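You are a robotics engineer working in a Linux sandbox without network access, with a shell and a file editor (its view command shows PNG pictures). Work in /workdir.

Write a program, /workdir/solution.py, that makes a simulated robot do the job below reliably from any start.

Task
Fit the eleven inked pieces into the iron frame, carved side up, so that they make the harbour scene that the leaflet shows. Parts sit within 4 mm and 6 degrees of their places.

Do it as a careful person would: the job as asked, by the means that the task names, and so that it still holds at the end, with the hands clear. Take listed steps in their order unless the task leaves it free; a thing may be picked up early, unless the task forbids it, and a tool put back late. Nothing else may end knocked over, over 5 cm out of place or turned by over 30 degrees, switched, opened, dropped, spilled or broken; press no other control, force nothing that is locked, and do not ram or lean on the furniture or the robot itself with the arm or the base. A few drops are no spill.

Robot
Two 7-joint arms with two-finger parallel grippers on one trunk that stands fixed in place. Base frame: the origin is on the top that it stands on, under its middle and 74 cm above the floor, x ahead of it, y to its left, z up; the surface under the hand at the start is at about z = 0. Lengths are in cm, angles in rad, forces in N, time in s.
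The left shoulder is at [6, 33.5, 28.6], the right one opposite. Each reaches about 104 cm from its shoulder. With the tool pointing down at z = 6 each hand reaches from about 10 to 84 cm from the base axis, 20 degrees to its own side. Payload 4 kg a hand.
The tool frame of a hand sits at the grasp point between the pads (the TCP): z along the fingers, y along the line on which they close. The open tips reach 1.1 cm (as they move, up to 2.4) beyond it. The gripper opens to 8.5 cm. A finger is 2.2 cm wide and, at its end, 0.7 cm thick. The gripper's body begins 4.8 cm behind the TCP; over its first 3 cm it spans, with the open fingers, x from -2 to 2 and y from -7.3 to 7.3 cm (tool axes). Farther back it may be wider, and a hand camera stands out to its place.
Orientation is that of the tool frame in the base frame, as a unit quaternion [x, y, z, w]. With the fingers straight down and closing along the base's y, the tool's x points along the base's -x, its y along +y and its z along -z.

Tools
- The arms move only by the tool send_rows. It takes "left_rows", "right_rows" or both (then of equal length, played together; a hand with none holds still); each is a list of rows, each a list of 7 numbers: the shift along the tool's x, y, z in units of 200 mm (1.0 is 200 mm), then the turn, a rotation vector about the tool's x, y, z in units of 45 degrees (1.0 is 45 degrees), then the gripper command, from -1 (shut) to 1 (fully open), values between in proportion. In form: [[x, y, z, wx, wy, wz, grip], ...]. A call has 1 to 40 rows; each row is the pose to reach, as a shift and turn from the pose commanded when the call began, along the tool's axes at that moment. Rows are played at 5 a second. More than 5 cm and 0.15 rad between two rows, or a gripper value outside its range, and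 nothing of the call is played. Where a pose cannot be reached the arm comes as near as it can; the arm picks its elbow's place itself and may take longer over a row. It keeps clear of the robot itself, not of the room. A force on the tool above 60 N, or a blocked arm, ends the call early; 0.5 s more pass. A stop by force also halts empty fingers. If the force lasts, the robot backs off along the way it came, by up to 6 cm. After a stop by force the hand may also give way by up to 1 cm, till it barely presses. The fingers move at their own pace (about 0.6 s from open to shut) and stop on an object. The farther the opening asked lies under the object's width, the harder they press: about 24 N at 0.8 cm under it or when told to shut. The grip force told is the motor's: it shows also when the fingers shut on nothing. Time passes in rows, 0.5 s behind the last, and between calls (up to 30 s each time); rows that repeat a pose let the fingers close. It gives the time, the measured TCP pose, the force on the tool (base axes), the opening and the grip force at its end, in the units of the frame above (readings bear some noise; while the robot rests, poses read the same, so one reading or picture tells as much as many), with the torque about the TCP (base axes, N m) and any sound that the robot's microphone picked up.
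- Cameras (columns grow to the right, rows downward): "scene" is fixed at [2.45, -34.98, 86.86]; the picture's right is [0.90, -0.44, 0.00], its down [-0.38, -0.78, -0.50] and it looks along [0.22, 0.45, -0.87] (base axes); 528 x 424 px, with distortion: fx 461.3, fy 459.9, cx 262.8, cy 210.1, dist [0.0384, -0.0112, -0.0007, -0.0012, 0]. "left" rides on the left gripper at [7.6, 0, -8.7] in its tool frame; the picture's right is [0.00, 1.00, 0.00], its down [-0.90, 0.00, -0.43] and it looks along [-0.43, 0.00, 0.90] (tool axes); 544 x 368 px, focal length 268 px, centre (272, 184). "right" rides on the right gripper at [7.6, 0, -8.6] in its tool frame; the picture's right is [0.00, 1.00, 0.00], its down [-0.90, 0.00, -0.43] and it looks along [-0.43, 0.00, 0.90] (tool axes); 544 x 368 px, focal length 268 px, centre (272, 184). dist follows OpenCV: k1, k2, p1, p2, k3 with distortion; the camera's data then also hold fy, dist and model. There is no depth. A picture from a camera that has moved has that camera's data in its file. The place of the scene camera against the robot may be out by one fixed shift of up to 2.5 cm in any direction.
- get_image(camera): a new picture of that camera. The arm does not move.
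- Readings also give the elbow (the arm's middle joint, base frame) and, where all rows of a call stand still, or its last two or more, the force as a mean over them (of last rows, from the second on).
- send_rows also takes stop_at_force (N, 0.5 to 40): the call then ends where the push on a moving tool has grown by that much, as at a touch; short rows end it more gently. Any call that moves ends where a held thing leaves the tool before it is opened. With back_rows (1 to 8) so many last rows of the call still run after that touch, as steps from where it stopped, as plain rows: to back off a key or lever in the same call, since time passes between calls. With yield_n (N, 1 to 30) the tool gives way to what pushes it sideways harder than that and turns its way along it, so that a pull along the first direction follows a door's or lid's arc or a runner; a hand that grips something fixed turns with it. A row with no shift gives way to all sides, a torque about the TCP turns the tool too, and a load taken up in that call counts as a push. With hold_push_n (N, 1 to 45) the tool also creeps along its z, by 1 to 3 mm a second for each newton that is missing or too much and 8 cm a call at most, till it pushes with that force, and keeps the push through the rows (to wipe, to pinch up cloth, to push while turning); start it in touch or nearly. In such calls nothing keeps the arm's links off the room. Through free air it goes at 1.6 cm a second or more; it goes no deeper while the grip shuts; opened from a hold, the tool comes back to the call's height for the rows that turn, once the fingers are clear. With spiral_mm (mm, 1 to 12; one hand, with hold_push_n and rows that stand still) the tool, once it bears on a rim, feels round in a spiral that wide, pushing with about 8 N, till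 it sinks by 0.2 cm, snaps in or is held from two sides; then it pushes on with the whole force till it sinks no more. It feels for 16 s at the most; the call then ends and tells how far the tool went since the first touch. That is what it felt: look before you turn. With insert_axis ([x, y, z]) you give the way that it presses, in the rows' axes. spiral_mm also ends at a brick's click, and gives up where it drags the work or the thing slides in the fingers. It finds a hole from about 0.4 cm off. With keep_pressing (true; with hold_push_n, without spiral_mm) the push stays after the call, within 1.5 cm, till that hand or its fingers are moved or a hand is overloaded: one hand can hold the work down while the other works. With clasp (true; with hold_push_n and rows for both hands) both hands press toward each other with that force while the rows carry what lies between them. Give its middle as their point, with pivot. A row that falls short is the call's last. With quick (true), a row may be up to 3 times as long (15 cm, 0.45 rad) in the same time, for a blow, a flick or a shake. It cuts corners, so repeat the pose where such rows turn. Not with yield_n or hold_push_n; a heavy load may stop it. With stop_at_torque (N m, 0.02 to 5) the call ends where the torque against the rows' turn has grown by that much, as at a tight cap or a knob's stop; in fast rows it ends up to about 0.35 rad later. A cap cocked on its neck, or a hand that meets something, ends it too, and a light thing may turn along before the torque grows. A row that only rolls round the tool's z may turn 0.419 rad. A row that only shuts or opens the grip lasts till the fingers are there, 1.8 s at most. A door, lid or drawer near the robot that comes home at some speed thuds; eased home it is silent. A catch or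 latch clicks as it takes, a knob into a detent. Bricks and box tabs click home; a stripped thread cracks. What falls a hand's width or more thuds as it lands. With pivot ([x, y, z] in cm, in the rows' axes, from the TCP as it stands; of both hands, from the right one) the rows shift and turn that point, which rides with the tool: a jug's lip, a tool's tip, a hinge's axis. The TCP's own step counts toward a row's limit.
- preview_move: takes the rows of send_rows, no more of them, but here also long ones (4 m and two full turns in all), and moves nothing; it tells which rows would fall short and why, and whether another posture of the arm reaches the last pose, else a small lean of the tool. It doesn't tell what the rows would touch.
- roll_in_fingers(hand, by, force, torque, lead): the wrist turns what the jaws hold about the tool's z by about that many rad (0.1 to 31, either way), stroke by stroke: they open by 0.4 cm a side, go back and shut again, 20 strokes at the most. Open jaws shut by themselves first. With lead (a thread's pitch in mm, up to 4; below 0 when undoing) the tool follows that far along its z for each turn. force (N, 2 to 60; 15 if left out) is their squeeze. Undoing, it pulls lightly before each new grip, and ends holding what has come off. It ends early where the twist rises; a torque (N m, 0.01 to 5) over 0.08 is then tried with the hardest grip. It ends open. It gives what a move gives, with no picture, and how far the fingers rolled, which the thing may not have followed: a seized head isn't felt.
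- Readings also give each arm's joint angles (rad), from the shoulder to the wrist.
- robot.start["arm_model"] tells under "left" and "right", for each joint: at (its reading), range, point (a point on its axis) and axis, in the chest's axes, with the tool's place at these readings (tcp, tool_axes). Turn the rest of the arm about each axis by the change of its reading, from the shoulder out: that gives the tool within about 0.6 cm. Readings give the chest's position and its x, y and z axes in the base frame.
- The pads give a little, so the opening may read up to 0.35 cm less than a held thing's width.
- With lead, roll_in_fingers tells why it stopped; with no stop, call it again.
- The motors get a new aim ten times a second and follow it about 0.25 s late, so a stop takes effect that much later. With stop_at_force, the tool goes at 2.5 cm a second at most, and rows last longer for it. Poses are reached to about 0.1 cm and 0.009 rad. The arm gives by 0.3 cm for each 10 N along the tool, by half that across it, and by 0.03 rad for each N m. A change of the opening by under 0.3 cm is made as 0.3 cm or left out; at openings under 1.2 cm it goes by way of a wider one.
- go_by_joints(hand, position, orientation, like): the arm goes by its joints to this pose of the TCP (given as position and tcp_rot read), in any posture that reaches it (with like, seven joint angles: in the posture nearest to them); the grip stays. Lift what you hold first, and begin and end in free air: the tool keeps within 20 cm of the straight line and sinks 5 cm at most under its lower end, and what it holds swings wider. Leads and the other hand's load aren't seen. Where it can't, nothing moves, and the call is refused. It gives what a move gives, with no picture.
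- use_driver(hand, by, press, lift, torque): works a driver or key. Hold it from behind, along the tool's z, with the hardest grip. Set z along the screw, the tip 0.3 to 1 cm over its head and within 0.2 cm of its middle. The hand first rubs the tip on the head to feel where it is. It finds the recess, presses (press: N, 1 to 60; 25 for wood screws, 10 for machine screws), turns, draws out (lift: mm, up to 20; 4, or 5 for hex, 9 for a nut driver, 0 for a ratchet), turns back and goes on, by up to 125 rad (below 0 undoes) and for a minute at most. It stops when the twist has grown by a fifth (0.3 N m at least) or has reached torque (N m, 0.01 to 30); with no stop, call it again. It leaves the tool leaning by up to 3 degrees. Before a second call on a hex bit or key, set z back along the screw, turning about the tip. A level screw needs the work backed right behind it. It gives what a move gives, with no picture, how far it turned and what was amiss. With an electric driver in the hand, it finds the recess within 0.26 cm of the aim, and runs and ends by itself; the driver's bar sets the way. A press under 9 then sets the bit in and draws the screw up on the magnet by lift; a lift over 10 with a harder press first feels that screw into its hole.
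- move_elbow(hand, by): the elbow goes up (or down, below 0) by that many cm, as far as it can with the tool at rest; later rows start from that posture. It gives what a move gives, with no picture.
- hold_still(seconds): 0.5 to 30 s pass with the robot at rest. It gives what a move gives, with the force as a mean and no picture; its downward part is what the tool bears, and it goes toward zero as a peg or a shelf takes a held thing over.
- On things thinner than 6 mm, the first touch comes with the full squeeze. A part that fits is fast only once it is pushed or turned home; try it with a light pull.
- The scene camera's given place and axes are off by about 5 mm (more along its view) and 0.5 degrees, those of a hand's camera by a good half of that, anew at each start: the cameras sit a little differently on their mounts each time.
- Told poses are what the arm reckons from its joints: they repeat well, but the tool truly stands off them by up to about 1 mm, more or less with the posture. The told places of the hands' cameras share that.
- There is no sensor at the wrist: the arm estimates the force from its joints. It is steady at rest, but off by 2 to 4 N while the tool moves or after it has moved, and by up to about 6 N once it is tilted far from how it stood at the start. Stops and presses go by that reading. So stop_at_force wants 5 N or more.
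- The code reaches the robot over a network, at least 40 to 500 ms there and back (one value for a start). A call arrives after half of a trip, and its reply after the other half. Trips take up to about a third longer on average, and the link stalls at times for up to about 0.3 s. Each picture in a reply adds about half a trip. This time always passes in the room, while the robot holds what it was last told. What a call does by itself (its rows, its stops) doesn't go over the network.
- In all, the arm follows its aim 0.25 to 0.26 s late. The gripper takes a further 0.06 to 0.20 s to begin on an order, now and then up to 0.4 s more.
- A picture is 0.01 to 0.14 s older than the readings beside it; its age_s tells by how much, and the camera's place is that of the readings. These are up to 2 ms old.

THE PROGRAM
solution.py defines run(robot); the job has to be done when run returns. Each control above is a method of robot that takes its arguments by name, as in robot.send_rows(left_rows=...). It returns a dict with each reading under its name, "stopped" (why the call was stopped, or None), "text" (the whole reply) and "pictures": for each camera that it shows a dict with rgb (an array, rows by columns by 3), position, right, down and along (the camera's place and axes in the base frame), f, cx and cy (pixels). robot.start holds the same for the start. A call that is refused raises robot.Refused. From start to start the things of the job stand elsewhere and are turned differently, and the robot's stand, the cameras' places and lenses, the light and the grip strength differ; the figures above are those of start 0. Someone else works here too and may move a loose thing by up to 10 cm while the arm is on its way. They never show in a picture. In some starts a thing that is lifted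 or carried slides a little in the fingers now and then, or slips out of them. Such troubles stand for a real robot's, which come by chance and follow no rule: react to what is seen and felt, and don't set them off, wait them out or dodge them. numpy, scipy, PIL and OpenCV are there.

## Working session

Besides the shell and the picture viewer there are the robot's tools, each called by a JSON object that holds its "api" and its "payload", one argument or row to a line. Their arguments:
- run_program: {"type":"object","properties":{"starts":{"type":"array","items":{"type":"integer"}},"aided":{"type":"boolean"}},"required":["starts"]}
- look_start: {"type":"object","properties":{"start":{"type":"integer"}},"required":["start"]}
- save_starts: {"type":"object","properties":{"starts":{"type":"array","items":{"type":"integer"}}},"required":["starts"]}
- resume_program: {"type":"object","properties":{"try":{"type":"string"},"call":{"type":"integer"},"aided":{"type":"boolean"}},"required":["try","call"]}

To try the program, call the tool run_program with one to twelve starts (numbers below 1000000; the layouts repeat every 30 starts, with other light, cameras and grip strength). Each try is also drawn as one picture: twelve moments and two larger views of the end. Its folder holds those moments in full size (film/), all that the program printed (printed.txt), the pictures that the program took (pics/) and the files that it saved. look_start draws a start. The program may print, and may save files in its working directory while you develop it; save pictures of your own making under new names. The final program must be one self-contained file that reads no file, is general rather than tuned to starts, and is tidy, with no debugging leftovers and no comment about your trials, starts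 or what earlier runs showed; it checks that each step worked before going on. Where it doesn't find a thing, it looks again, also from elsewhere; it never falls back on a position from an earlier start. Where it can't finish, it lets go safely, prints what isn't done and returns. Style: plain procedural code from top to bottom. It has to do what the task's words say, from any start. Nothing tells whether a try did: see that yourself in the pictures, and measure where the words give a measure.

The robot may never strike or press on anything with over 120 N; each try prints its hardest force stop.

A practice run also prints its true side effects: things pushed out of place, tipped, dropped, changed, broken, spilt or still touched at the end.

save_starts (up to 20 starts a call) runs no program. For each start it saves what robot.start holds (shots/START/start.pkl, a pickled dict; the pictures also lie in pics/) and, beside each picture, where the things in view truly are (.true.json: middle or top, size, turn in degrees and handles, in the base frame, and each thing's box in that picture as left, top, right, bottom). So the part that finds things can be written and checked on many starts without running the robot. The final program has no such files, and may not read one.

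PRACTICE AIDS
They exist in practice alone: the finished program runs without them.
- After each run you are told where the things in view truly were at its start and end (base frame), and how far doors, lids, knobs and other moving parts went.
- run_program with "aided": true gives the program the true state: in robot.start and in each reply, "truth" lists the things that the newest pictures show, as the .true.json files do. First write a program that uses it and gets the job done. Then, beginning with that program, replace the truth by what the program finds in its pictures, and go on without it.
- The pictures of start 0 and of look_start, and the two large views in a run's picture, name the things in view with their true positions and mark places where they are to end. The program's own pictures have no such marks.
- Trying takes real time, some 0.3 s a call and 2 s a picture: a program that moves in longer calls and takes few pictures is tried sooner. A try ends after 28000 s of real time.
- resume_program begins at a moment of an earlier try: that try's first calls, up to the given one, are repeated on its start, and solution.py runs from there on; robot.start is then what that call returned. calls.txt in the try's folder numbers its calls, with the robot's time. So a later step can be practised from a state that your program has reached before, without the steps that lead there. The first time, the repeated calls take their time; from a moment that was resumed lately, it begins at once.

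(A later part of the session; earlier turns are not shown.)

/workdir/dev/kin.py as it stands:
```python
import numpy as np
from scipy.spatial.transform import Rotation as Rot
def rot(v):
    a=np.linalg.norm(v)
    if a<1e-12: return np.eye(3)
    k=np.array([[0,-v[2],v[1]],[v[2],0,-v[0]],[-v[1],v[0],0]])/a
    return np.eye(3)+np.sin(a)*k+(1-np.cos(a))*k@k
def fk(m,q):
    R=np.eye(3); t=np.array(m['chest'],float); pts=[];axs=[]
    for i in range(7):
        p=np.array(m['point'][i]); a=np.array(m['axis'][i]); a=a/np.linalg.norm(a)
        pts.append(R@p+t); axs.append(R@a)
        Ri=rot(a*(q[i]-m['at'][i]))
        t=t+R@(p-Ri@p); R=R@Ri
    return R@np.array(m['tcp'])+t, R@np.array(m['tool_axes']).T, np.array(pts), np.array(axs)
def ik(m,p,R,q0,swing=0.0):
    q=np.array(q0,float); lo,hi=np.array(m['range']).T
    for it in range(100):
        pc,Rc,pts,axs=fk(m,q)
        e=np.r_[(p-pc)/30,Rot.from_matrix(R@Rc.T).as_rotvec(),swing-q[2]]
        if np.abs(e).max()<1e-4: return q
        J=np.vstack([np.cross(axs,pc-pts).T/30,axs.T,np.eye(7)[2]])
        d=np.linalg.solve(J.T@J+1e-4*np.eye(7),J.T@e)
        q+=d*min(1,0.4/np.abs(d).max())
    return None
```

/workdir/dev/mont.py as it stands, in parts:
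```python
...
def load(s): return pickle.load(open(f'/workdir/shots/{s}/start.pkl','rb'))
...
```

{"api": "run_program", "payload": {
  "starts": [0],
  "aided": true
}}

```text
start 0: the program ran to its end; ended at 634 s after 271 calls; force stops 0; side effects: none; picture: runs/006_start0/film.png
truly, at the start (base frame, cm): iron frame middle [35.0, 9.0, 1.6], turned -90.0 degrees; reed piece middle [44.7, -7.4, 2.0], turned -38.0 degrees; wave piece middle [36.9, 45.0, 1.6], turned -136.0 degrees; fish piece middle [21.4, -22.2, 1.5], turned -156.0 degrees; pebble piece middle [47.8, 16.3, 2.0], turned 60.0 degrees; hill piece middle [26.8, 32.9, 2.0], turned 138.0 degrees; boat piece middle [44.9, -16.0, 2.0], turned -113.0 degrees; tower piece middle [37.1, 24.3, 2.0], turned -12.0 degrees; cloud piece middle [48.1, 1.1, 2.0], turned 22.0 degrees; gull piece middle [19.4, 22.4, 1.1], turned -49.0 degrees; sun piece middle [23.9, -8.6, 2.0], turned -146.0 degrees; ray piece middle [39.0, 36.3, 2.0], turned 50.0 degrees; puzzle block leaflet middle [63.7, 17.0, 13.3], turned -93.0 degrees; puzzle work board middle [37.5, 9.0, 0.5], turned -90.0 degrees; yellow t-shirt middle [47.2, -39.7, 3.5], its own corners (two of the hem, then the upper outer ends) [[39.5, -40.4, 0.5], [46.7, -39.5, 0.6], [52.3, -49.8, 0.5], [41.8, -32.2, 0.5]], the middle of its top edge [55.8, -42.1, 0.9], 21% lying open; washing tub middle [47.0, -41.0, 4.3], turned -90.0 degrees
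truly, at the end (base frame, cm): iron frame middle [35.0, 9.0, 1.6], turned -90.0 degrees; reed piece middle [44.7, -7.4, 2.0], turned -38.0 degrees; fish piece middle [13.9, -26.2, 1.1], turned -152.0 degrees; hill piece middle [26.8, 32.9, 2.0], turned 138.0 degrees; boat piece middle [44.9, -16.0, 2.0], turned -113.0 degrees; gull piece middle [19.4, 22.4, 1.1], turned -49.0 degrees; sun piece middle [23.9, -8.6, 2.0], turned -146.0 degrees; yellow t-shirt middle [47.2, -39.7, 3.5], its own corners (two of the hem, then the upper outer ends) [[39.5, -40.4, 0.5], [46.7, -39.5, 0.6], [52.3, -49.8, 0.5], [41.8, -32.2, 0.5]], the middle of its top edge [55.8, -42.1, 0.9], 21% lying open; washing tub middle [47.0, -41.0, 4.3], turned -90.0 degrees; puzzle work board middle [37.5, 9.0, 0.5], turned -90.0 degrees
 0.11] None 497.8 [0.34, 0.223, -0.051, 1.983, 0.016, 0.934, -0.401] 8.53 [-1.1, 0.2, 1.0]
    want [ 0.382  0.221  0.     1.985 -0.     0.935 -0.382]
J left [35. 52. 28.] err [-0.05 -0.02  0.03] [-0.   -0.11  0.23] None 501.6 [-0.504, 0.124, 0.093, 1.817, -0.014, 1.199, 0.597] 8.53 [-0.7, -0.3, -0.4]
    want [-0.584  0.128 -0.     1.813 -0.     1.201  0.584]
J right [35.  9. 16.] err [-0.04 -0.03 -0.02] [ 0.23 -0.11  0.  ] None 513.1 [0.977, 0.606, 0.021, 1.508, -0.014, 1.026, -0.953] 8.53 [-1.0, 0.5, 1.4]
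    want [ 0.964  0.609 -0.     1.502  0.     1.031 -0.964]
J right [35. -8. 15.] err [0.02 0.05 0.  ] [ 0.32 -0.    0.16] None 582.2 [0.721, 0.377, 0.019, 1.957, -0.016, 0.806, -2.26] 8.53 [-0.5, 1.1, -0.3]
    want [ 0.708  0.379 -0.     1.955  0.     0.808 -2.279]
J right [ 35. -38.  28.] err [ 0.01 -0.01  0.  ] [ 0.23 -0.23 -0.23] None 590.2 [-0.063, 0.0, 0.117, 1.951, -0.003, 1.187, 0.178] 8.53 [-0.6, 0.6, 1.1]
    want [-0.176  0.006 -0.     1.947  0.     1.189  0.176]
J left [ 23.52 -20.08  11.5 ] err [ 0.01 -0.04  0.02] [-0.21 -0.09  0.03] None 595.8 [1.222, 0.764, -0.049, 1.36, 0.04, 1.014, 1.077] 8.53 [-0.3, -0.9, -0.6]
    want [ 1.25   0.765  0.     1.358 -0.     1.019  1.107]
L left [ 23.52 -20.08   7.5 ] err [-0.01  0.1  -0.1 ] [0.11 0.04 0.03] None 597.0 [1.22, 0.822, -0.054, 1.395, 0.049, 0.927, 1.07] 8.53 [-0.2, -0.8, -0.1]
J left [ 19.28 -20.08  11.5 ] err [ 0.07 -0.02  0.03] [-0.06  0.15 -0.03] None 604.5 [1.318, 0.74, -0.003, 1.408, -0.002, 0.993, -0.532] 8.53 [-0.6, -0.9, -0.3]
    want [ 1.323  0.74   0.     1.409 -0.     0.993 -0.538]
L left [ 19.28 -20.08   7.5 ] err [-0.03  0.03 -0.01] [ 0.21 -0.09 -0.13] None 605.7 [1.323, 0.798, -0.002, 1.442, 0.003, 0.906, -0.539] 8.53 [-0.1, -0.5, -0.6]
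J left [ 19.28 -24.32  11.5 ] err [-0.02 -0.01  0.  ] [ 0.04 -0.11 -0.33] None 613.0 [1.353, 0.829, 0.019, 1.225, -0.014, 1.089, -2.114] 8.53 [0.1, -1.2, -1.0]
    want [ 1.341  0.828  0.     1.225 -0.     1.088 -2.126]
L left [ 19.28 -24.32   7.5 ] err [0.04 0.04 0.01] [ 0.04 -0.11  0.18] None 614.2 [1.354, 0.878, 0.024, 1.264, -0.019, 1.002, -2.117] 8.53 [-0.1, -0.3, 0.2]
J left [ 23.52 -24.32  11.5 ] err [-0.03  0.07 -0.03] [-0.11  0.04 -0.03] None 630.8 [1.255, 0.853, -0.031, 1.175, 0.024, 1.114, 2.642] 8.53 [-0.3, 0.6, 0.0]
    want [ 1.272  0.853 -0.     1.172 -0.     1.117  2.655]
L left [ 23.52 -24.32   7.5 ] err [ 0.09 -0.06 -0.02] [ 0.04  0.11 -0.03] None 632.0 [1.25, 0.906, -0.04, 1.206, 0.035, 1.031, 2.635] 8.53 [0.3, -1.1, 0.3]
```

```bash
cd /workdir; cut -c1-190 runs/006_start0/printed.txt | head -64; grep -c refused runs/006_start0/printed.txt;  grep -E "refused|no ik" runs/006_start0/printed.txt | cut -c1-250; python3 - <<'E'
import pickle,cv2,numpy as np
S=pickle.load(open('runs/006_start0/snaps.pkl','rb'))
print([(s['tag']) for s in S])
seen={}
for s in S: seen.setdefault(s['tag'],[]).append(s)
ims=[v[0]['pic']['rgb'][:,:,::-1] for k,v in seen.items() if k not in('fingers',)]
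cv2.imwrite('dev/a.png',np.vstack([np.hstack(ims[i:i+3]) for i in range(0,12,3)]))
E
```

```text
J right [ 35. -38.  28.] err [-0.03 -0.02  0.02] [ 0.11 -0.11  0.  ] None 7.5 [-0.339, 0.009, -0.162, 1.943, 0.0, 1.189, 0.176] 8.53 [-0.6, 1.0, 0.5]
    want [-0.176  0.006 -0.     1.947  0.     1.189  0.176]
J left [39.22 26.42 10.5 ] err [0.02 0.06 0.  ] [-0.04  0.11  0.18] None 11.8 [0.176, 0.394, -0.017, 2.149, 0.009, 0.599, 2.155] 8.53 [0.4, -0.6, 0.8]
    want [ 0.192  0.394  0.     2.149 -0.     0.599  2.165]
L left [39.22 26.42  6.5 ] err [-0.04 -0.05 -0.03] [-0.04  0.11  0.03] None 13.0 [0.178, 0.494, -0.019, 2.189, 0.019, 0.459, 2.143] 8.53 [0.8, 0.8, 0.3]
J left [34.98 26.42 10.5 ] err [-0.02 -0.01 -0.01] [-0.04 -0.11  0.08] None 20.3 [0.227, 0.326, 0.01, 2.276, -0.007, 0.536, 0.572] 8.53 [0.2, 0.3, 0.5]
    want [ 0.219  0.328  0.     2.274 -0.     0.54   0.567]
L left [34.98 26.42  6.5 ] err [ 0.02 -0.01 -0.03] [-0.06  0.15 -0.03] None 21.7 [0.223, 0.443, 0.005, 2.316, -0.007, 0.384, 0.574] 8.53 [0.7, -0.4, 0.5]
J left [34.98 22.18 10.5 ] err [0.   0.01 0.  ] [ 0.    0.   -0.23] None 29.3 [0.365, 0.347, 0.016, 2.238, -0.009, 0.557, -1.124] 8.53 [-0.1, 0.6, 0.2]
    want [ 0.353  0.347 -0.     2.238 -0.     0.557 -1.138]
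L left [34.98 22.18  6.5 ] err [0.05 0.03 0.  ] [0.   0.   0.28] None 30.6 [0.365, 0.457, 0.017, 2.279, -0.019, 0.405, -1.122] 8.53 [-1.1, -1.1, -0.6]
J left [39.22 22.18 10.5 ] err [-0.   -0.02 -0.01] [ 0.15  0.06 -0.28] None 37.7 [0.332, 0.412, 0.023, 2.115, -0.01, 0.616, -2.655] 8.53 [-0.3, 0.5, -0.3]
    want [ 0.311  0.411 -0.     2.116 -0.     0.614 -2.667]
L left [39.22 22.18  6.5 ] err [-0.04  0.05 -0.02] [0.26 0.02 0.23] None 38.9 [0.335, 0.508, 0.03, 2.155, -0.023, 0.482, -2.649] 8.53 [-0.1, 0.4, 0.6]
J left [35.  9. 16.] err [-0.03 -0.04 -0.06] [ 0.11 -0.   -0.11] None 146.7 [0.691, 0.351, 0.002, 1.96, 0.0, 0.833, -0.688] 8.53 [-1.1, -0.8, -0.7]
    want [ 0.688  0.349 -0.     1.96  -0.     0.832 -0.688]
J left [35. 28. 15.] err [-0.04  0.    0.01] [-0.   -0.16  0.16] None 211.9 [0.117, 0.211, -0.059, 2.218, 0.021, 0.709, 1.375] 8.53 [0.4, -0.1, 1.0]
    want [ 0.166  0.212  0.     2.216 -0.     0.714  1.405]
L left [45. 30.  6.] err [ 0.02 -0.03 -0.05] [ 0.    0.16 -0.4 ] None 214.3 [0.063, 0.578, -0.016, 2.021, 0.016, 0.545, 1.489] 8.53 [-1.2, 0.3, 0.4]
L left [45.  30.   0.5] err [ 0.03 -0.04  1.47] [0.   0.16 0.08] stopped in row 23 (left hand): the force on the tool changed by as much as was asked; the commanded pose now lies on the row'
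['t: 219.9', 'left_position: [45.03, 29.96, 1.97]', 'left_tcp_rot: [0.708, -0.707, -0.001, 0.001]']
L left [45.03 29.96  1.97] err [0.01 0.   0.  ] [0.   0.16 0.08] None 221.3 [0.063, 0.672, -0.014, 2.042, 0.021, 0.429, 1.475] 8.53 [-0.8, 0.4, 0.3]
L left [45. 30.  6.] err [-0.04  0.02  0.02] [-0.   -0.16  0.16] None 222.6 [0.056, 0.574, -0.024, 2.026, 0.024, 0.538, 1.471] 8.53 [0.6, -0.5, 0.0]
L left [45. 30.  6.] err [-0.05  0.03 -0.02] [ 0.    0.   -0.32] None 224.6 [0.054, 0.576, -0.026, 2.026, 0.028, 0.539, 1.477] 5.51 [0.0, -0.7, 0.1]
L left [45.  30.   0.5] err [ 0.05 -0.02  2.39] [0.   0.   0.16] stopped in row 18 (left hand): the force on the tool changed by as much as was asked; the commanded pose now lies on the row'
['t: 229.0', 'left_position: [45.05, 29.98, 2.89]', 'left_tcp_rot: [0.708, -0.706, 0.0, 0.0]']
L left [45.05 29.98  2.89] err [0.01 0.   0.  ] [0.   0.   0.16] None 230.5 [0.056, 0.649, -0.023, 2.04, 0.033, 0.452, 1.463] 5.51 [0.1, 0.0, 0.7]
L left [45. 30.  6.] err [-0.05  0.03  0.04] [-0.   -0.16 -0.32] None 231.7 [0.047, 0.574, -0.035, 2.026, 0.037, 0.539, 1.468] 5.51 [0.3, -0.8, 0.6]
L left [45. 30.  6.] err [ 0.01 -0.03 -0.03] [0.   0.   0.16] None 233.8 [0.051, 0.578, -0.033, 2.023, 0.035, 0.541, 1.461] 4.11 [0.6, -0.6, 1.6]
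L left [45.  30.   0.5] err [ 0.03 -0.01  2.62] [0.   0.   0.16] stopped in row 17 (left hand): the force on the tool changed by as much as was asked; the commanded pose now lies on the row'
['t: 238.1', 'left_position: [45.03, 29.99, 3.12]', 'left_tcp_rot: [0.708, -0.706, 0.0, 0.0]']
L left [45.03 29.99  3.12] err [0. 0. 0.] [ 0.    0.   -0.32] None 239.5 [0.049, 0.644, -0.033, 2.039, 0.045, 0.459, 1.459] 4.11 [-0.6, -0.2, 0.3]
L left [45. 30.  6.] err [-0.04 -0.02 -0.01] [0.   0.   0.16] None 240.6 [0.044, 0.576, -0.04, 2.025, 0.044, 0.541, 1.452] 4.11 [-0.6, 0.4, 0.1]
L left [45. 30.  6.] err [0.01 0.07 0.01] [0.   0.16 0.16] None 242.7 [0.042, 0.578, -0.042, 2.021, 0.044, 0.545, 1.454] 0.0 [-0.3, 0.2, -0.1]
L left [45.  30.   0.5] err [0.   0.02 2.8 ] [0.   0.16 0.16] stopped in row 16 (left hand): the force on the tool changed by as much as was asked; the commanded pose now lies on the row's l
['t: 246.8', 'left_position: [45.0, 30.02, 3.3]', 'left_tcp_rot: [0.708, -0.706, -0.001, 0.001]']
L left [45.   30.02  3.3 ] err [0. 0. 0.] [ 0.    0.   -0.32] None 248.3 [0.044, 0.641, -0.042, 2.039, 0.056, 0.464, 1.45] 0.0 [-0.5, -0.1, 0.2]
L left [45. 30.  6.] err [ 0.01 -0.04  0.  ] [-0.24 -0.41  0.16] None 249.3 [0.035, 0.574, -0.052, 2.028, 0.051, 0.532, 1.447] 0.0 [0.0, 0.0, 0.2]
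L left [45.05 30.    6.  ] err [ 0.01  0.07 -0.02] [0.   0.16 0.16] None 251.0 [0.037, 0.579, -0.049, 2.018, 0.052, 0.548, 1.447] 0.0 [0.0, 0.1, 0.3]
L left [45.1 30.   6. ] err [ 0.   -0.06 -0.04] [ 0.    0.16 -0.4 ] None 252.3 [0.038, 0.581, -0.051, 2.016, 0.054, 0.548, 1.449] 0.0 [-0.5, -0.1, 1.0]
L left [45. 30.  6.] err [ 0.01 -0.01  0.04] [ 0.49 -0.    0.16] None 253.5 [0.051, 0.576, -0.04, 2.023, 0.059, 0.545, 1.433] 0.0 [-0.8, 0.1, 0.8]
L left [45.   30.05  6.  ] err [-0.05  0.06  0.05] [-0.16 -0.32  0.16] None 254.8 [0.03, 0.574, -0.054, 2.03, 0.051, 0.534, 1.45] 0.0 [-0.2, 0.0, 0.4]
L left [45.   29.95  6.  ] err [ 0.02 -0.05 -0.09] [ 0.    0.16 -0.32] None 256.0 [0.038, 0.581, -0.052, 2.019, 0.056, 0.546, 1.447] 0.0 [0.3, -0.5, 1.5]
L left [45.   30.    6.05] err [ 0.05 -0.01  0.02] [0.   0.16 0.16] None 257.3 [0.037, 0.578, -0.051, 2.018, 0.052, 0.55, 1.443] 0.0 [-0.7, -0.9, 0.2]
L left [45.  30.   5.9] err [-0.08  0.05  0.03] [-0.16 -0.32  0.08] None 258.5 [0.031, 0.576, -0.054, 2.032, 0.052, 0.531, 1.449] 0.0 [-1.1, -0.9, 0.6]
L left [45. 30. 15.] err [ 0.09 -0.05  0.05] [-0.08 -0.08 -0.32] None 260.3 [0.012, 0.398, -0.082, 1.925, 0.042, 0.819, 1.459] 8.53 [-1.4, -0.3, 0.3]
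J left [35. 52. 28.] err [-0.06  0.01  0.03] [-0.   -0.11  0.34] None 263.9 [-0.532, 0.124, 0.061, 1.817, -0.009, 1.201, 0.592] 8.53 [-1.2, -0.5, -0.1]
    want [-0.584  0.128 -0.     1.813 -0.     1.201  0.584]
J left [38. 20. 20.] err [ 0.03 -0.03  0.01] [ 0.11 -0.11  0.11] None 497.8 [0.34, 0.223, -0.051, 1.983, 0.016, 0.934, -0.401] 8.53 [-1.1, 0.2, 1.0]
    want [ 0.382  0.221  0.     1.985 -0.     0.935 -0.382]
J left [35. 52. 28.] err [-0.05 -0.02  0.03] [-0.   -0.11  0.23] None 501.6 [-0.504, 0.124, 0.093, 1.817, -0.014, 1.199, 0.597] 8.53 [-0.7, -0.3, -0.4]
    want [-0.584  0.128 -0.     1.813 -0.     1.201  0.584]
J right [35.  9. 16.] err [-0.04 -0.03 -0.02] [ 0.23 -0.11  0.  ] None 513.1 [0.977, 0.606, 0.021, 1.508, -0.014, 1.026, -0.953] 8.53 [-1.0, 0.5, 1.4]
    want [ 0.964  0.609 -0.     1.502  0.     1.031 -0.964]
J right [35. -8. 15.] err [0.02 0.05 0.  ] [ 0.32 -0.    0.16] None 582.2 [0.721, 0.377, 0.019, 1.957, -0.016, 0.806, -2.26] 8.53 [-0.5, 1.1, -0.3]
    want [ 0.708  0.379 -0.     1.955  0.     0.808 -2.279]
J right [ 35. -38.  28.] err [ 0.01 -0.01  0.  ] [ 0.23 -0.23 -0.23] None 590.2 [-0.063, 0.0, 0.117, 1.951, -0.003, 1.187, 0.178] 8.53 [-0.6, 0.6, 1.1]
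    want [-0.176  0.006 -0.     1.947  0.     1.189  0.176]
J left [ 23.52 -20.08  11.5 ] err [ 0.01 -0.04  0.02] [-0.21 -0.09  0.03] None 595.8 [1.222, 0.764, -0.049, 1.36, 0.04, 1.014, 1.077] 8.53 [-0.3, -0.9, -0.6]
    want [ 1.25   0.765  0.     1.358 -0.     1.019  1.107]
L left [ 23.52 -20.08   7.5 ] err [-0.01  0.1  -0.1 ] [0.11 0.04 0.03] None 597.0 [1.22, 0.822, -0.054, 1.395, 0.049, 0.927, 1.07] 8.53 [-0.2, -0.8, -0.1]
J left [ 19.28 -20.08  11.5 ] err [ 0.07 -0.02  0.03] [-0.06  0.15 -0.03] None 604.5 [1.318, 0.74, -0.003, 1.408, -0.002, 0.993, -0.532] 8.53 [-0.6, -0.9, -0.3]
    want [ 1.323  0.74   0.     1.409 -0.     0.993 -0.538]
L left [ 19.28 -20.08   7.5 ] err [-0.03  0.03 -0.01] [ 0.21 -0.09 -0.13] None 605.7 [1.323, 0.798, -0.002, 1.442, 0.003, 0.906, -0.539] 8.53 [-0.1, -0.5, -0.6]
0
['tower', 'tower', 'tower', 'tower', 'ray', 'ray', 'ray', 'ray', 'wave', 'wave', 'wave', 'wave', 'pebble', 'pebble', 'pebble', 'pebble', 'frame', 'frame', 'frame', 'frame', 'frame', 'frame', 'frame', 'frame', 'frame', 'frame', 'frame', 'frame', 'fingers', 'fingers', 'fingers', 'fingers', 'cloud', 'cloud', 'cloud', 'cloud', 'reed', 'reed', 'reed', 'reed', 'boat', 'boat', 'boat', 'boat', 'sun', 'sun', 'sun', 'sun', 'gull', 'gull', 'gull', 'gull', 'hill', 'hill', 'hill', 'hill', 'frame', 'frame', 'frame', 'frame', 'frame', 'frame', 'frame', 'frame', 'frame', 'frame', 'frame', 'frame', 'fish', 'fish', 'fish', 'fish']
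```

View /workdir/dev/a.png

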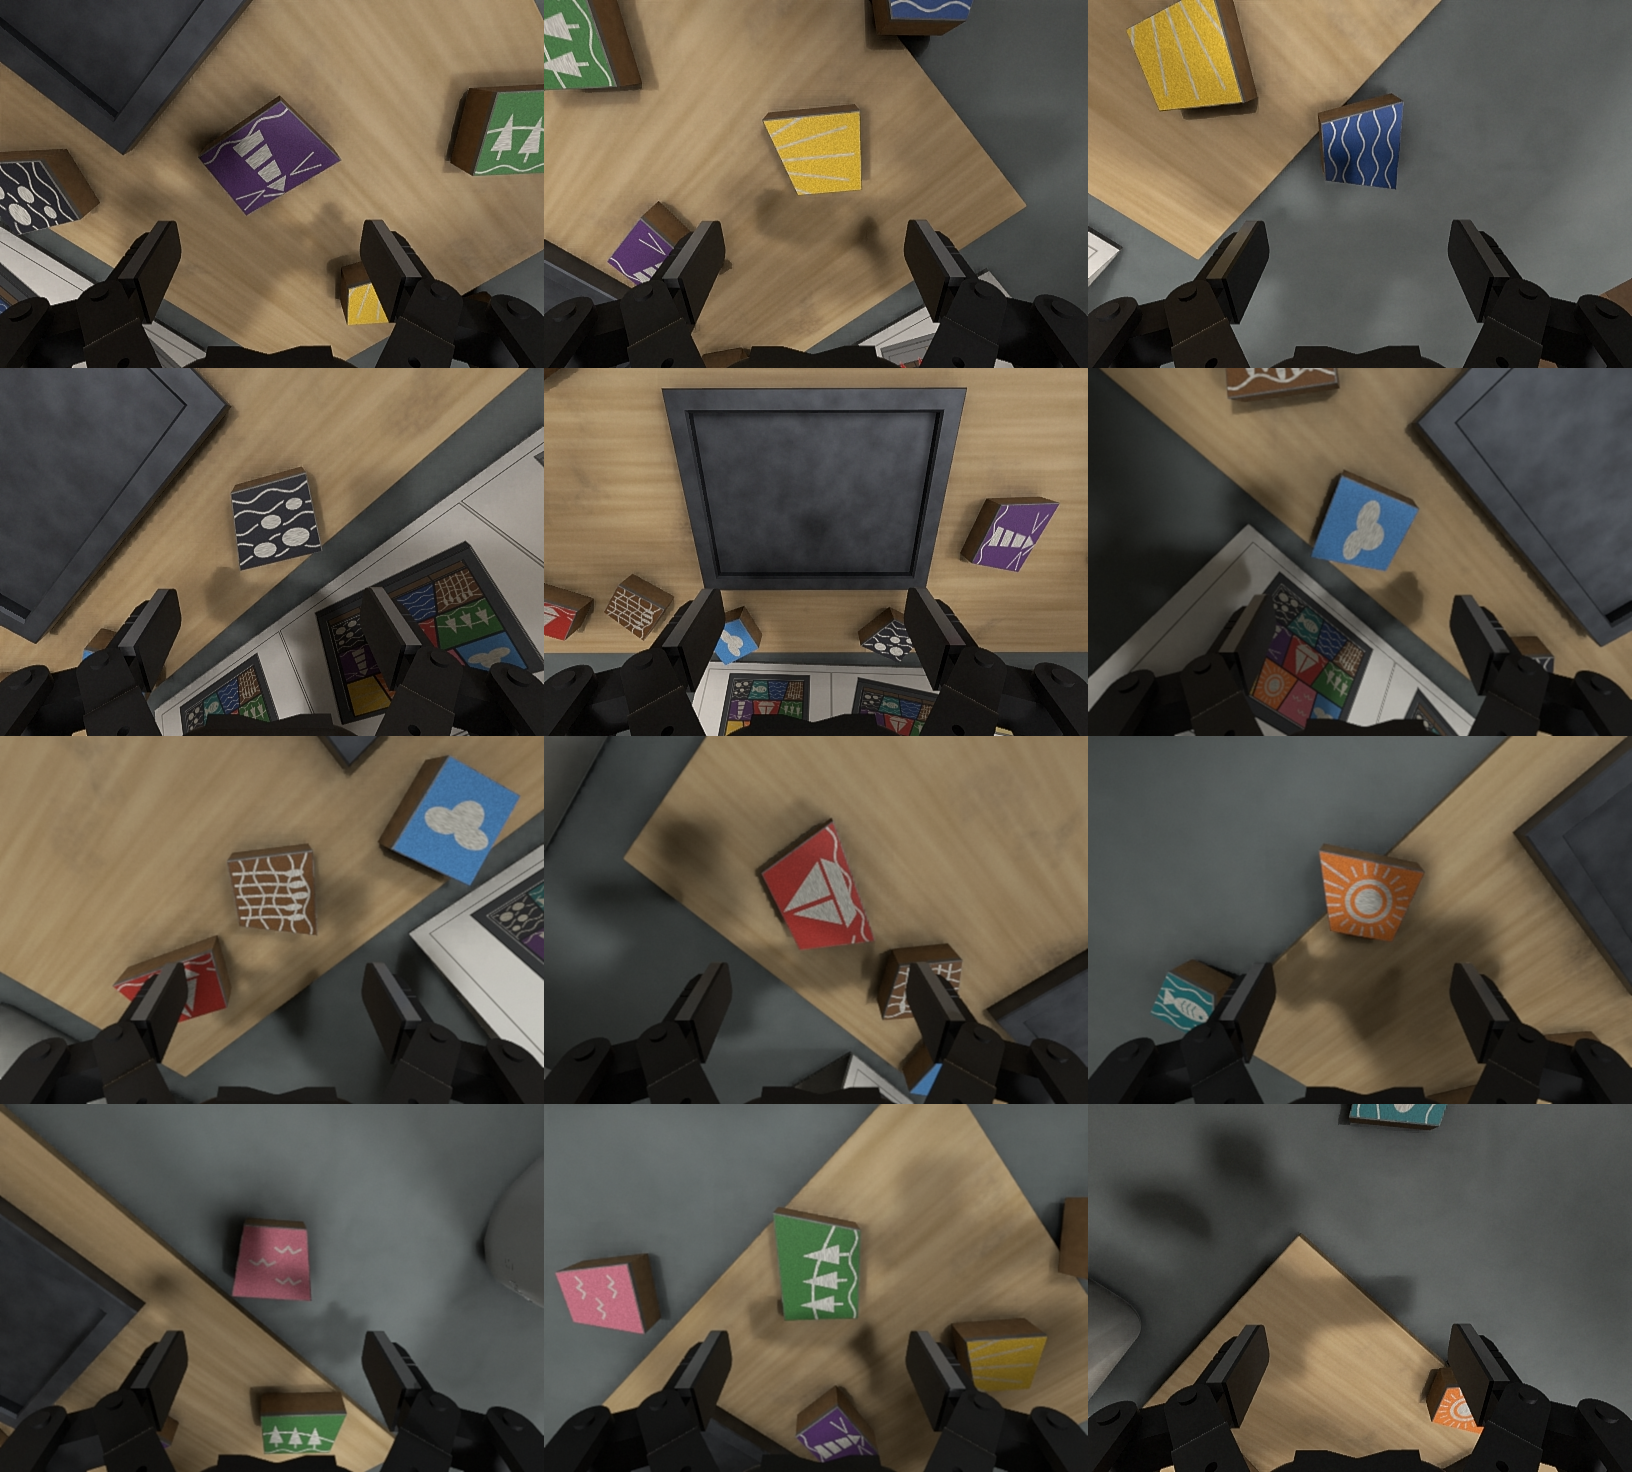

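```bash
cd /workdir; python3 - <<'E'
import pickle,cv2,numpy as np
S=pickle.load(open('runs/006_start0/snaps.pkl','rb'))
def z(i,x0,y0,w,h,f,g=0.75):
    im=S[i]['pic']['rgb'][y0:y0+h,x0:x0+w,::-1]
    return (255*(cv2.resize(im,None,fx=f,fy=f,interpolation=cv2.INTER_CUBIC)/255.)**g).astype('uint8')
top=np.hstack([z(4,200,85,140,120,5),z(0,420,70,124,120,5)])
bot=np.hstack([z(18,30,0,140,120,5,.55),z(12,120,0,124,120,5,.55)])
cv2.imwrite('dev/a.png',np.vstack([top,bot]))
E
```

```text
(no output)
```

View /workdir/dev/a.png

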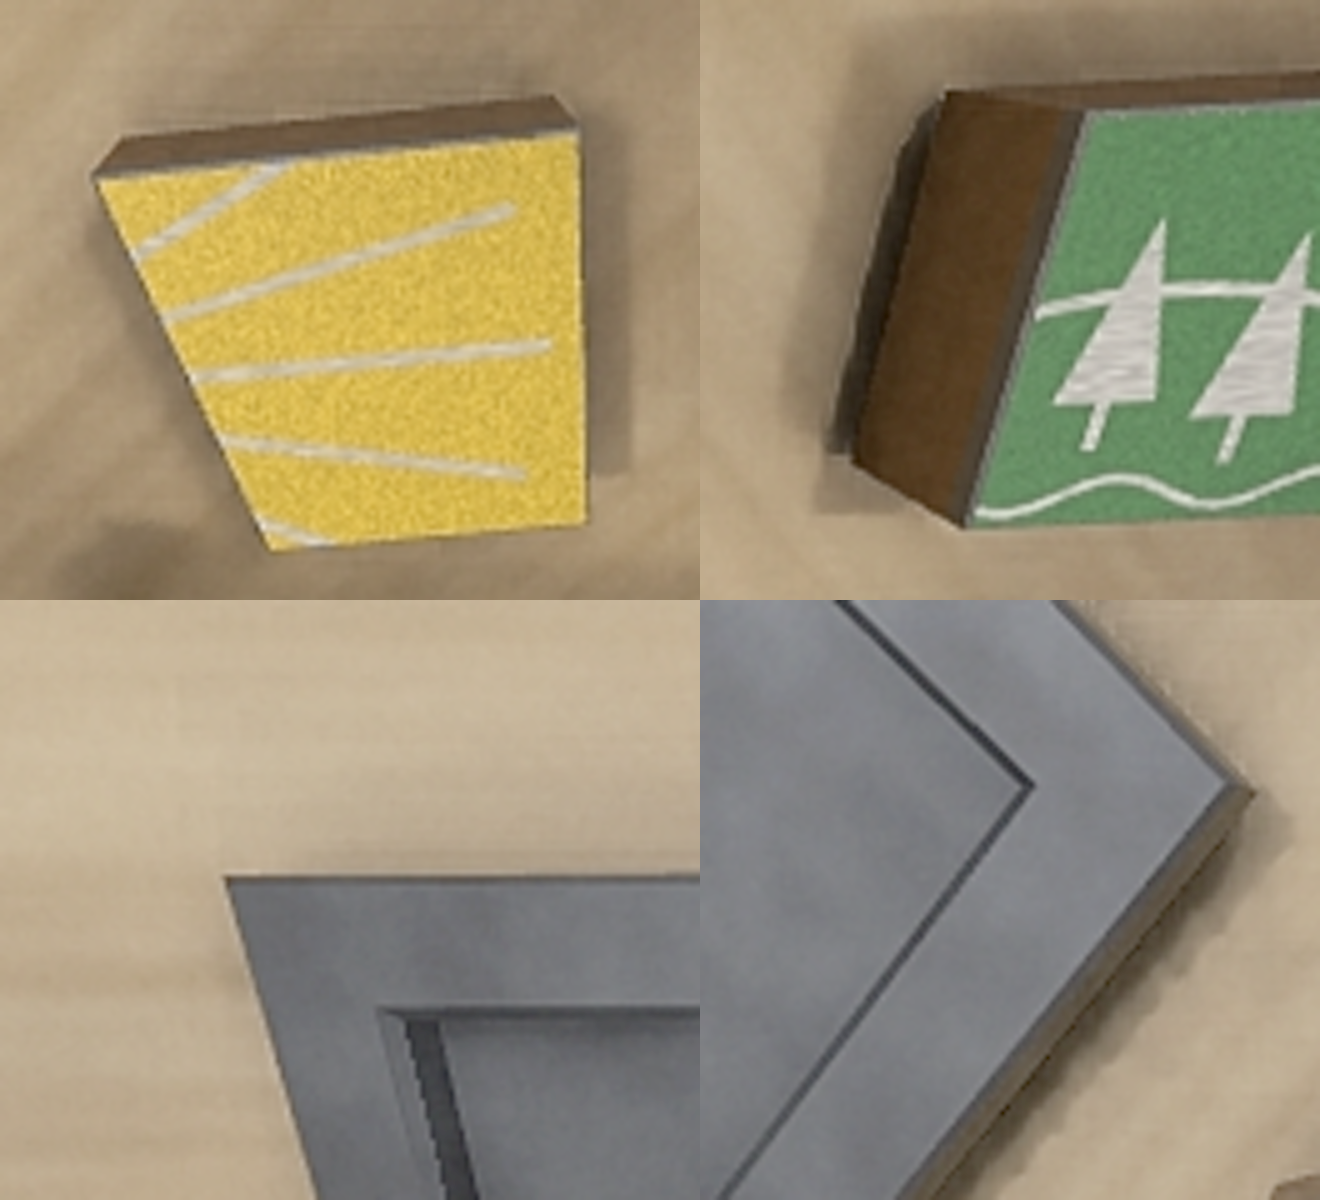

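```bash
cd /workdir; cat > dev/vis0.py <<'E'
import numpy as np, cv2, pickle
from scipy.spatial.transform import Rotation as Rot
from scipy.optimize import least_squares
from kin import rot
np.set_printoptions(precision=3,suppress=True,linewidth=170)
def camof(pic,c=np.zeros(6),df=0):
    R=np.array([pic['right'],pic['down'],pic['along']]).T
    u,_,vt=np.linalg.svd(R); R=u@vt
    return dict(R=R@rot(c[3:]),t=np.array(pic['position'])+R@c[:3],f=pic['f']+df,c=np.array([pic['cx']-.5,pic['cy']-.5]))
def proj(cam,P):
    X=(P-cam['t'])@cam['R']
    return X[...,:2]/X[...,2:]*cam['f']+cam['c']
def samp(img,uv):
    sh=uv.shape[:-1]; u=uv.reshape(-1,sh[-1],2).astype(np.float32)
    return cv2.remap(img,u[...,0],u[...,1],cv2.INTER_CUBIC,borderMode=cv2.BORDER_REPLICATE).reshape(sh+(-1,))
def fingermask():
    m=np.ones((368,544),np.uint8)
    cv2.fillPoly(m,[np.array([(150,213),(190,213),(190,265),(165,330),(200,338),(345,338),(380,330),(355,265),(355,213),(395,213),(470,275),(544,285),(544,368),(0,368),(0,285),(75,275)])],0)
    m[:4]=0;m[-4:]=0;m[:,:4]=0;m[:,-4:]=0
    return m
FM=fingermask()
def edgepts(img,cam,A,B,rng,n=40,mask=FM,m=0.06):
    s=np.linspace(m,1-m,n)[:,None]; P=A+(B-A)*s
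    uv=proj(cam,P); d=proj(cam,B)-proj(cam,A); d/=np.linalg.norm(d); nn=np.array([-d[1],d[0]])
    o=np.arange(-rng,rng+.01,.25)
    prof=np.mean([samp(img,uv[:,None]+o[:,None]*nn+k*d) for k in(-1,0,1)],0)
    g=np.linalg.norm(prof[:,4:]-prof[:,:-4],axis=2); oo=o[2:-2]
    k=np.clip(g.argmax(1),1,len(oo)-2); i=np.arange(n)
    a,b,c=g[i,k-1],g[i,k],g[i,k+1]
    off=oo[k]+.25*np.clip(.5*(a-c)/(a-2*b+c-1e-9),-1,1)
    q=uv+off[:,None]*nn
    ij=np.round(q).astype(int); ok=(ij[:,0]>=0)&(ij[:,0]<544)&(ij[:,1]>=0)&(ij[:,1]<368)
    ok[ok]=mask[ij[ok,1],ij[ok,0]]>0
    return q[ok]
def linedist(cam,A,B,q):
    a,b=proj(cam,A),proj(cam,B); d=(b-a)/np.linalg.norm(b-a)
    return (q-a)@np.array([-d[1],d[0]])
E
cat > dev/cal.py <<'E'
from vis0 import *
S=pickle.load(open('../runs/006_start0/snaps.pkl','rb'))
out={}
for h in('left','right'):
    V=[s for s in S if s['tag']=='frame' and s['hand']==h]
    def corners(x):
        L,W=x[10],x[11]
        return np.array([[-W/2,-L/2,0],[W/2,-L/2,0],[W/2,L/2,0],[-W/2,L/2,0]])@rot(np.array([x[13],x[14],x[9]])).T+x[6:9]
    x=np.r_[np.zeros(6),35,9,2.2,0,19.7,15.5,0,0,0]
    for rng in(14,5,3):
        C=corners(x); obs=[]
        for vi,s in enumerate(V):
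            cam=camof(s['pic'],x[:6],x[12]); img=s['pic']['rgb'].astype(np.float32)
            for k in range(4):
                A,B=C[k],C[(k+1)%4]; nrm=np.cross(B-A,[0,0,1])
                if (cam['t']-A)@nrm>0: continue
                obs.append((vi,k,edgepts(img,cam,A,B,rng)))
        def res(x):
            C=corners(x); cams=[camof(s['pic'],x[:6],x[12]) for s in V]
            return np.concatenate([linedist(cams[vi],C[k],C[(k+1)%4],q) for vi,k,q in obs]+[[x[12]*PF]])
        PF=100
        r=least_squares(res,x,loss='soft_l1',f_scale=.5); x=r.x
    print(h,x[:3],np.degrees(x[3:6]),x[6:9],np.degrees(x[[9,13,14]]),x[10:13],np.median(np.abs(r.fun)))
    out[h]=x.copy()
    C=corners(x)
    for vi in range(len(V)):
        cam=camof(V[vi]['pic'],x[:6],x[12])
        print(vi,[ (k,len(q),round(float(np.median(linedist(cam,C[k],C[(k+1)%4],q))),2),round(float(np.std(linedist(cam,C[k],C[(k+1)%4],q))),2)) for v,k,q in obs if v==vi and len(q)])
    PF=0.001; r=least_squares(res,x,loss='linear'); x=r.x
    print(' free f',x[:3],np.degrees(x[3:6]),x[6:9],np.degrees(x[[9,13,14]]),x[10:13],np.median(np.abs(r.fun)))
pickle.dump(out,open('cal0.pkl','wb'))
E
cd dev; python3 cal.py
```

```text
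left [ 0.093  0.248 -0.437] [ 0.037 -0.03   0.225] [35.057  9.036  2.02 ] [ 0.026 -0.036 -0.127] [19.662 15.465  0.   ] 0.1969703832459067
0 [(0, 39, 0.24, 0.07), (1, 33, -0.09, 0.07), (2, 40, -0.16, 0.09), (3, 40, -0.33, 0.27)]
1 [(0, 16, 0.3, 0.18), (1, 40, 0.35, 0.18), (2, 16, 0.04, 0.2), (3, 40, -0.12, 0.08)]
2 [(0, 29, -0.3, 0.06), (1, 30, -0.06, 0.17), (2, 29, 0.32, 0.07), (3, 40, 0.29, 0.17)]
3 [(1, 34, 0.23, 0.11), (2, 40, -0.26, 0.12), (3, 34, -0.18, 0.15)]
4 [(0, 40, 0.12, 0.51), (1, 26, 0.07, 0.2), (2, 40, 0.2, 0.19), (3, 28, 0.1, 0.22)]
5 [(0, 31, -0.04, 1.05), (1, 24, -0.06, 0.21), (2, 40, 0.03, 0.09), (3, 24, -0.04, 0.08)]
6 [(0, 39, 0.21, 0.1), (1, 40, 0.44, 0.56), (2, 39, -0.23, 0.09), (3, 33, -0.31, 0.2)]
7 [(0, 16, 0.25, 0.21), (1, 40, -0.01, 0.42), (2, 16, -0.16, 0.22), (3, 40, 0.29, 0.09)]
8 [(0, 29, -0.08, 0.06), (1, 40, -1.71, 1.6), (2, 29, -0.01, 0.08), (3, 30, -0.04, 0.12)]
9 [(0, 40, -0.1, 0.15), (1, 34, 0.15, 0.12), (3, 35, 0.04, 0.12)]
10 [(0, 40, -0.35, 0.07), (1, 28, -0.04, 0.19), (2, 40, 0.37, 0.19), (3, 26, 0.12, 0.21)]
11 [(0, 40, 0.22, 0.2), (1, 24, -0.22, 0.08), (2, 9, -0.16, 0.05), (3, 24, 0.08, 0.09)]
 free f [ 0.083  0.23  -0.51 ] [-0.028 -0.006  0.235] [35.051  9.039  2.034] [ 0.01  -0.059 -0.197] [19.62  15.43   1.478] 0.2087059040462674
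right [-0.111 -0.126 -0.914] [-0.034 -0.135 -0.142] [35.035  8.997  2.144] [ 0.057  0.062 -0.126] [19.707 15.504  0.   ] 0.18144292387131422
0 [(0, 38, -0.01, 0.07), (1, 33, 0.18, 0.44), (2, 38, 0.22, 0.1), (3, 40, 0.11, 0.12)]
1 [(0, 16, 0.13, 0.14), (1, 40, 0.28, 0.24), (2, 15, 0.17, 0.16), (3, 40, -0.23, 0.19)]
2 [(0, 28, -0.15, 0.05), (1, 30, 0.17, 0.12), (2, 28, 0.15, 0.09)]
3 [(1, 35, 0.21, 0.14), (2, 40, -0.22, 0.14), (3, 34, -0.17, 0.09)]
4 [(0, 40, 0.17, 0.4), (1, 28, 0.29, 0.19), (2, 40, 0.03, 0.14), (3, 27, -0.08, 0.19)]
5 [(0, 40, 0.07, 0.52), (1, 23, -0.4, 0.22), (2, 40, -0.09, 0.14), (3, 23, 0.39, 0.12)]
6 [(0, 38, 0.11, 0.07), (1, 40, -1.19, 0.89), (2, 38, -0.19, 0.09), (3, 33, -0.13, 0.19)]
7 [(0, 15, -0.19, 0.2), (1, 40, 0.14, 0.67), (2, 15, 0.13, 0.19), (3, 40, -0.07, 0.04)]
8 [(0, 28, -0.4, 0.06), (2, 28, -0.07, 0.13), (3, 31, -0.16, 0.05)]
9 [(0, 40, -0.2, 0.14), (1, 34, -0.18, 0.14), (3, 34, 0.23, 0.13)]
10 [(0, 40, -0.06, 0.1), (1, 28, 0.2, 0.19), (2, 40, 0.19, 0.15), (3, 28, -0.29, 0.18)]
11 [(0, 40, 0.46, 0.05), (1, 23, -0.22, 0.19), (2, 40, -0.11, 0.07), (3, 23, 0.2, 0.08)]
 free f [-0.111 -0.135 -0.931] [-0.044 -0.138 -0.142] [35.03   8.999  2.137] [ 0.066  0.048 -0.173] [19.709 15.498  0.314] 0.19254378148173013
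```

```bash
cd /workdir/dev; cat > shape.py <<'E'
from vis0 import *
import json
S=pickle.load(open('../runs/006_start0/snaps.pkl','rb'))
cal=pickle.load(open('cal0.pkl','rb'))
for h in cal:
    dz=2.2-cal[h][8]
    cal[h][:3]+=np.array([0,0.433,-0.901])*dz*np.array([1,1,1])
cuts={0:[(0,0),(3.9,4.6),(8.55,8.0),(12.15,13.25),(16.8,16.8)],1:[(0,0),(5.9,4.9),(10.75,11.7),(16.8,16.8)],2:[(0,0),(4.6,3.65),(7.9,8.6),(13.0,12.1),(16.8,16.8)]}
rows=[['cloud','gull','sun','ray'],['hill','boat','tower'],['reed','wave','fish','pebble']]
res_all={}
def quad(s): # tl,tr,br,bl x ; half depth
    return np.array([[s[0],s[4],0],[s[3],-s[4],0],[s[2],-s[4],0],[s[1],s[4],0]])
tiles=[]
for r,row in enumerate(rows):
  for i,n in enumerate(row):
    a,b=cuts[r][i],cuts[r][i+1]
    sh=np.array([a[0],b[0],b[1],a[1],2.05]); sh[:4]-=(sh[:4].min()+sh[:4].max())/2
    V=[s for s in S if s['tag']==n]
    tr=[t for s in V for t in s['truth'] if t['name']==n+' piece'][0]
    best=None
    tilts=[(0,0)] if tr['tilt']==0 else [(np.radians(tr['tilt'])*np.cos(k),np.radians(tr['tilt'])*np.sin(k)) for k in np.arange(8)*np.pi/4]
    for t0 in tilts:
      def world(x,vi=None):
        R=rot(np.array([x[4],x[5],0]))@rot(np.array([0,0,x[3]]))
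        s=np.r_[x[6:9],0,x[9]]; s[3]=-s[:3].sum()+SUM
        off=0 if vi is None else x[10+3*vi:13+3*vi]
        return quad(s)@R.T+x[:3]+off,s,R
      SUM=sh[:4].sum()
      x=np.r_[np.array(tr['centre'])+rot(np.r_[t0,0])[:,2]*1.03,np.radians(tr['yaw']),t0,sh[:3],2.05,np.zeros(3*len(V))]
      cams=[camof(s['pic'],cal[s['hand']][:6]) for s in V]
      for rng in(7,4,2.5):
        obs=[]
        for vi,s in enumerate(V):
            C,_,R=world(x,vi); cam=cams[vi]; img=s['pic']['rgb'].astype(np.float32)
            if n not in('pebble','reed'): img=img-0.7*img.mean(2,keepdims=True)
            for k in range(4):
                A,B=C[k],C[(k+1)%4]; nrm=np.cross(B-A,R[:,2]); nrm/=np.linalg.norm(nrm)
                if (cam['t']-A)@nrm>-.3: continue
                obs.append((vi,k,edgepts(img,cam,A,B,rng)))
        def res(x):
            o=[x[10:]*100, x[4:6]*(300 if tr['tilt']==0 else 0),[(x[2]-(tr['foot_top_z'][1]))*(0 if tr['tilt']==0 else 0)]]
            for vi,k,q in obs:
                C=world(x,vi)[0]; o.append(linedist(cams[vi],C[k],C[(k+1)%4],q))
            return np.concatenate(o)
        rr=least_squares(res,x,loss='cauchy',f_scale=.4); x=rr.x
      if best is None or rr.cost/len(rr.fun)<best[0]: best=(rr.cost/len(rr.fun),x.copy(),np.median(abs(rr.fun)))
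    x=best[1]; C,s,R=world(x)
    print(n,'z',x[2].round(3),tr['foot_top_z'],'depth',(2*s[4]).round(3),'top',(s[1]-s[0]).round(3),'bot',(s[2]-s[3]).round(3),'lslant',(s[3]-s[0]).round(3),'rslant',(s[2]-s[1]).round(3),'len',(s[:4].max()-s[:4].min()).round(3),tr['size'],best[2].round(2),np.degrees(x[4:6]).round(1))
    mid=(s[:4].max()+s[:4].min())/2
    g=np.stack(np.meshgrid(np.arange(-150,150)*.025+mid+.0125,-np.arange(-100,100)*.025-.0125,[0.]),-1)[:,:,0]
    ims=[samp(V[vi]['pic']['rgb'].astype(np.float32),proj(cams[vi],g@R.T+x[:3]+x[10+3*vi:13+3*vi])) for vi in range(len(V))]
    tiles.append(np.median(ims,0)); res_all[n]=(s,ims)
tiles.insert(7,tiles[0]*0)
cv2.imwrite('a.png',np.vstack([np.hstack(tiles[i:i+4]) for i in(0,4,8)])[:,:,::-1].clip(0,255).astype('uint8'))
pickle.dump(res_all,open('shape0.pkl','wb'))
E
python3 shape.py
```

```text
cloud z 3.059 [0.9, 3.0] depth 4.136 top 3.819 bot 4.63 lslant -0.0 rslant 0.81 len 4.63 [4.6, 4.1, 2.1] 0.08 [ 0. -0.]
gull z 2.172 [0.0, 2.1] depth 4.124 top 4.623 bot 3.246 lslant 0.793 rslant -0.584 len 4.623 [4.6, 4.1, 2.1] 0.1 [-0.  -0.8]
sun z 3.076 [0.9, 3.0] depth 4.099 top 3.412 bot 5.161 lslant -0.599 rslant 1.15 len 5.161 [5.2, 4.1, 2.1] 0.12 [-0. -0.]
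ray z 3.073 [0.9, 3.0] depth 4.069 top 4.535 bot 3.397 lslant 1.157 rslant 0.019 len 4.554 [4.6, 4.1, 2.1] 0.11 [-0. -0.]
hill z 3.194 [0.9, 3.0] depth 3.768 top 5.762 bot 4.895 lslant -0.015 rslant -0.882 len 5.777 [5.9, 4.1, 2.1] 0.15 [-0. -0.]
boat z 3.076 [0.9, 3.0] depth 4.085 top 4.708 bot 6.645 lslant -0.983 rslant 0.954 len 6.645 [6.7, 4.1, 2.1] 0.12 [ 0. -0.]
tower z 3.071 [0.9, 3.0] depth 4.075 top 5.909 bot 4.937 lslant 0.987 rslant 0.015 len 5.924 [5.9, 4.1, 2.1] 0.07 [0. 0.]
reed z 3.097 [0.9, 3.0] depth 4.082 top 4.569 bot 3.495 lslant 0.008 rslant -1.066 len 4.569 [4.6, 4.1, 2.1] 0.22 [ 0. -0.]
wave z 2.688 [0.0, 3.3] depth 4.172 top 3.132 bot 5.162 lslant -1.078 rslant 0.952 len 5.162 [5.1, 4.1, 2.1] 0.14 [-12.1  -6.5]
fish z 2.155 [0.0, 2.1] depth 5.807 top -62.758 bot -78.78 lslant 13.902 rslant -2.119 len 78.78 [5.1, 4.1, 2.1] 0.09 [-0. -0.]
pebble z 2.957 [0.9, 3.0] depth 4.112 top 3.603 bot 4.485 lslant -0.881 rslant 0.001 len 4.485 [4.5, 4.1, 2.1] 0.13 [ 0. -0.]
```

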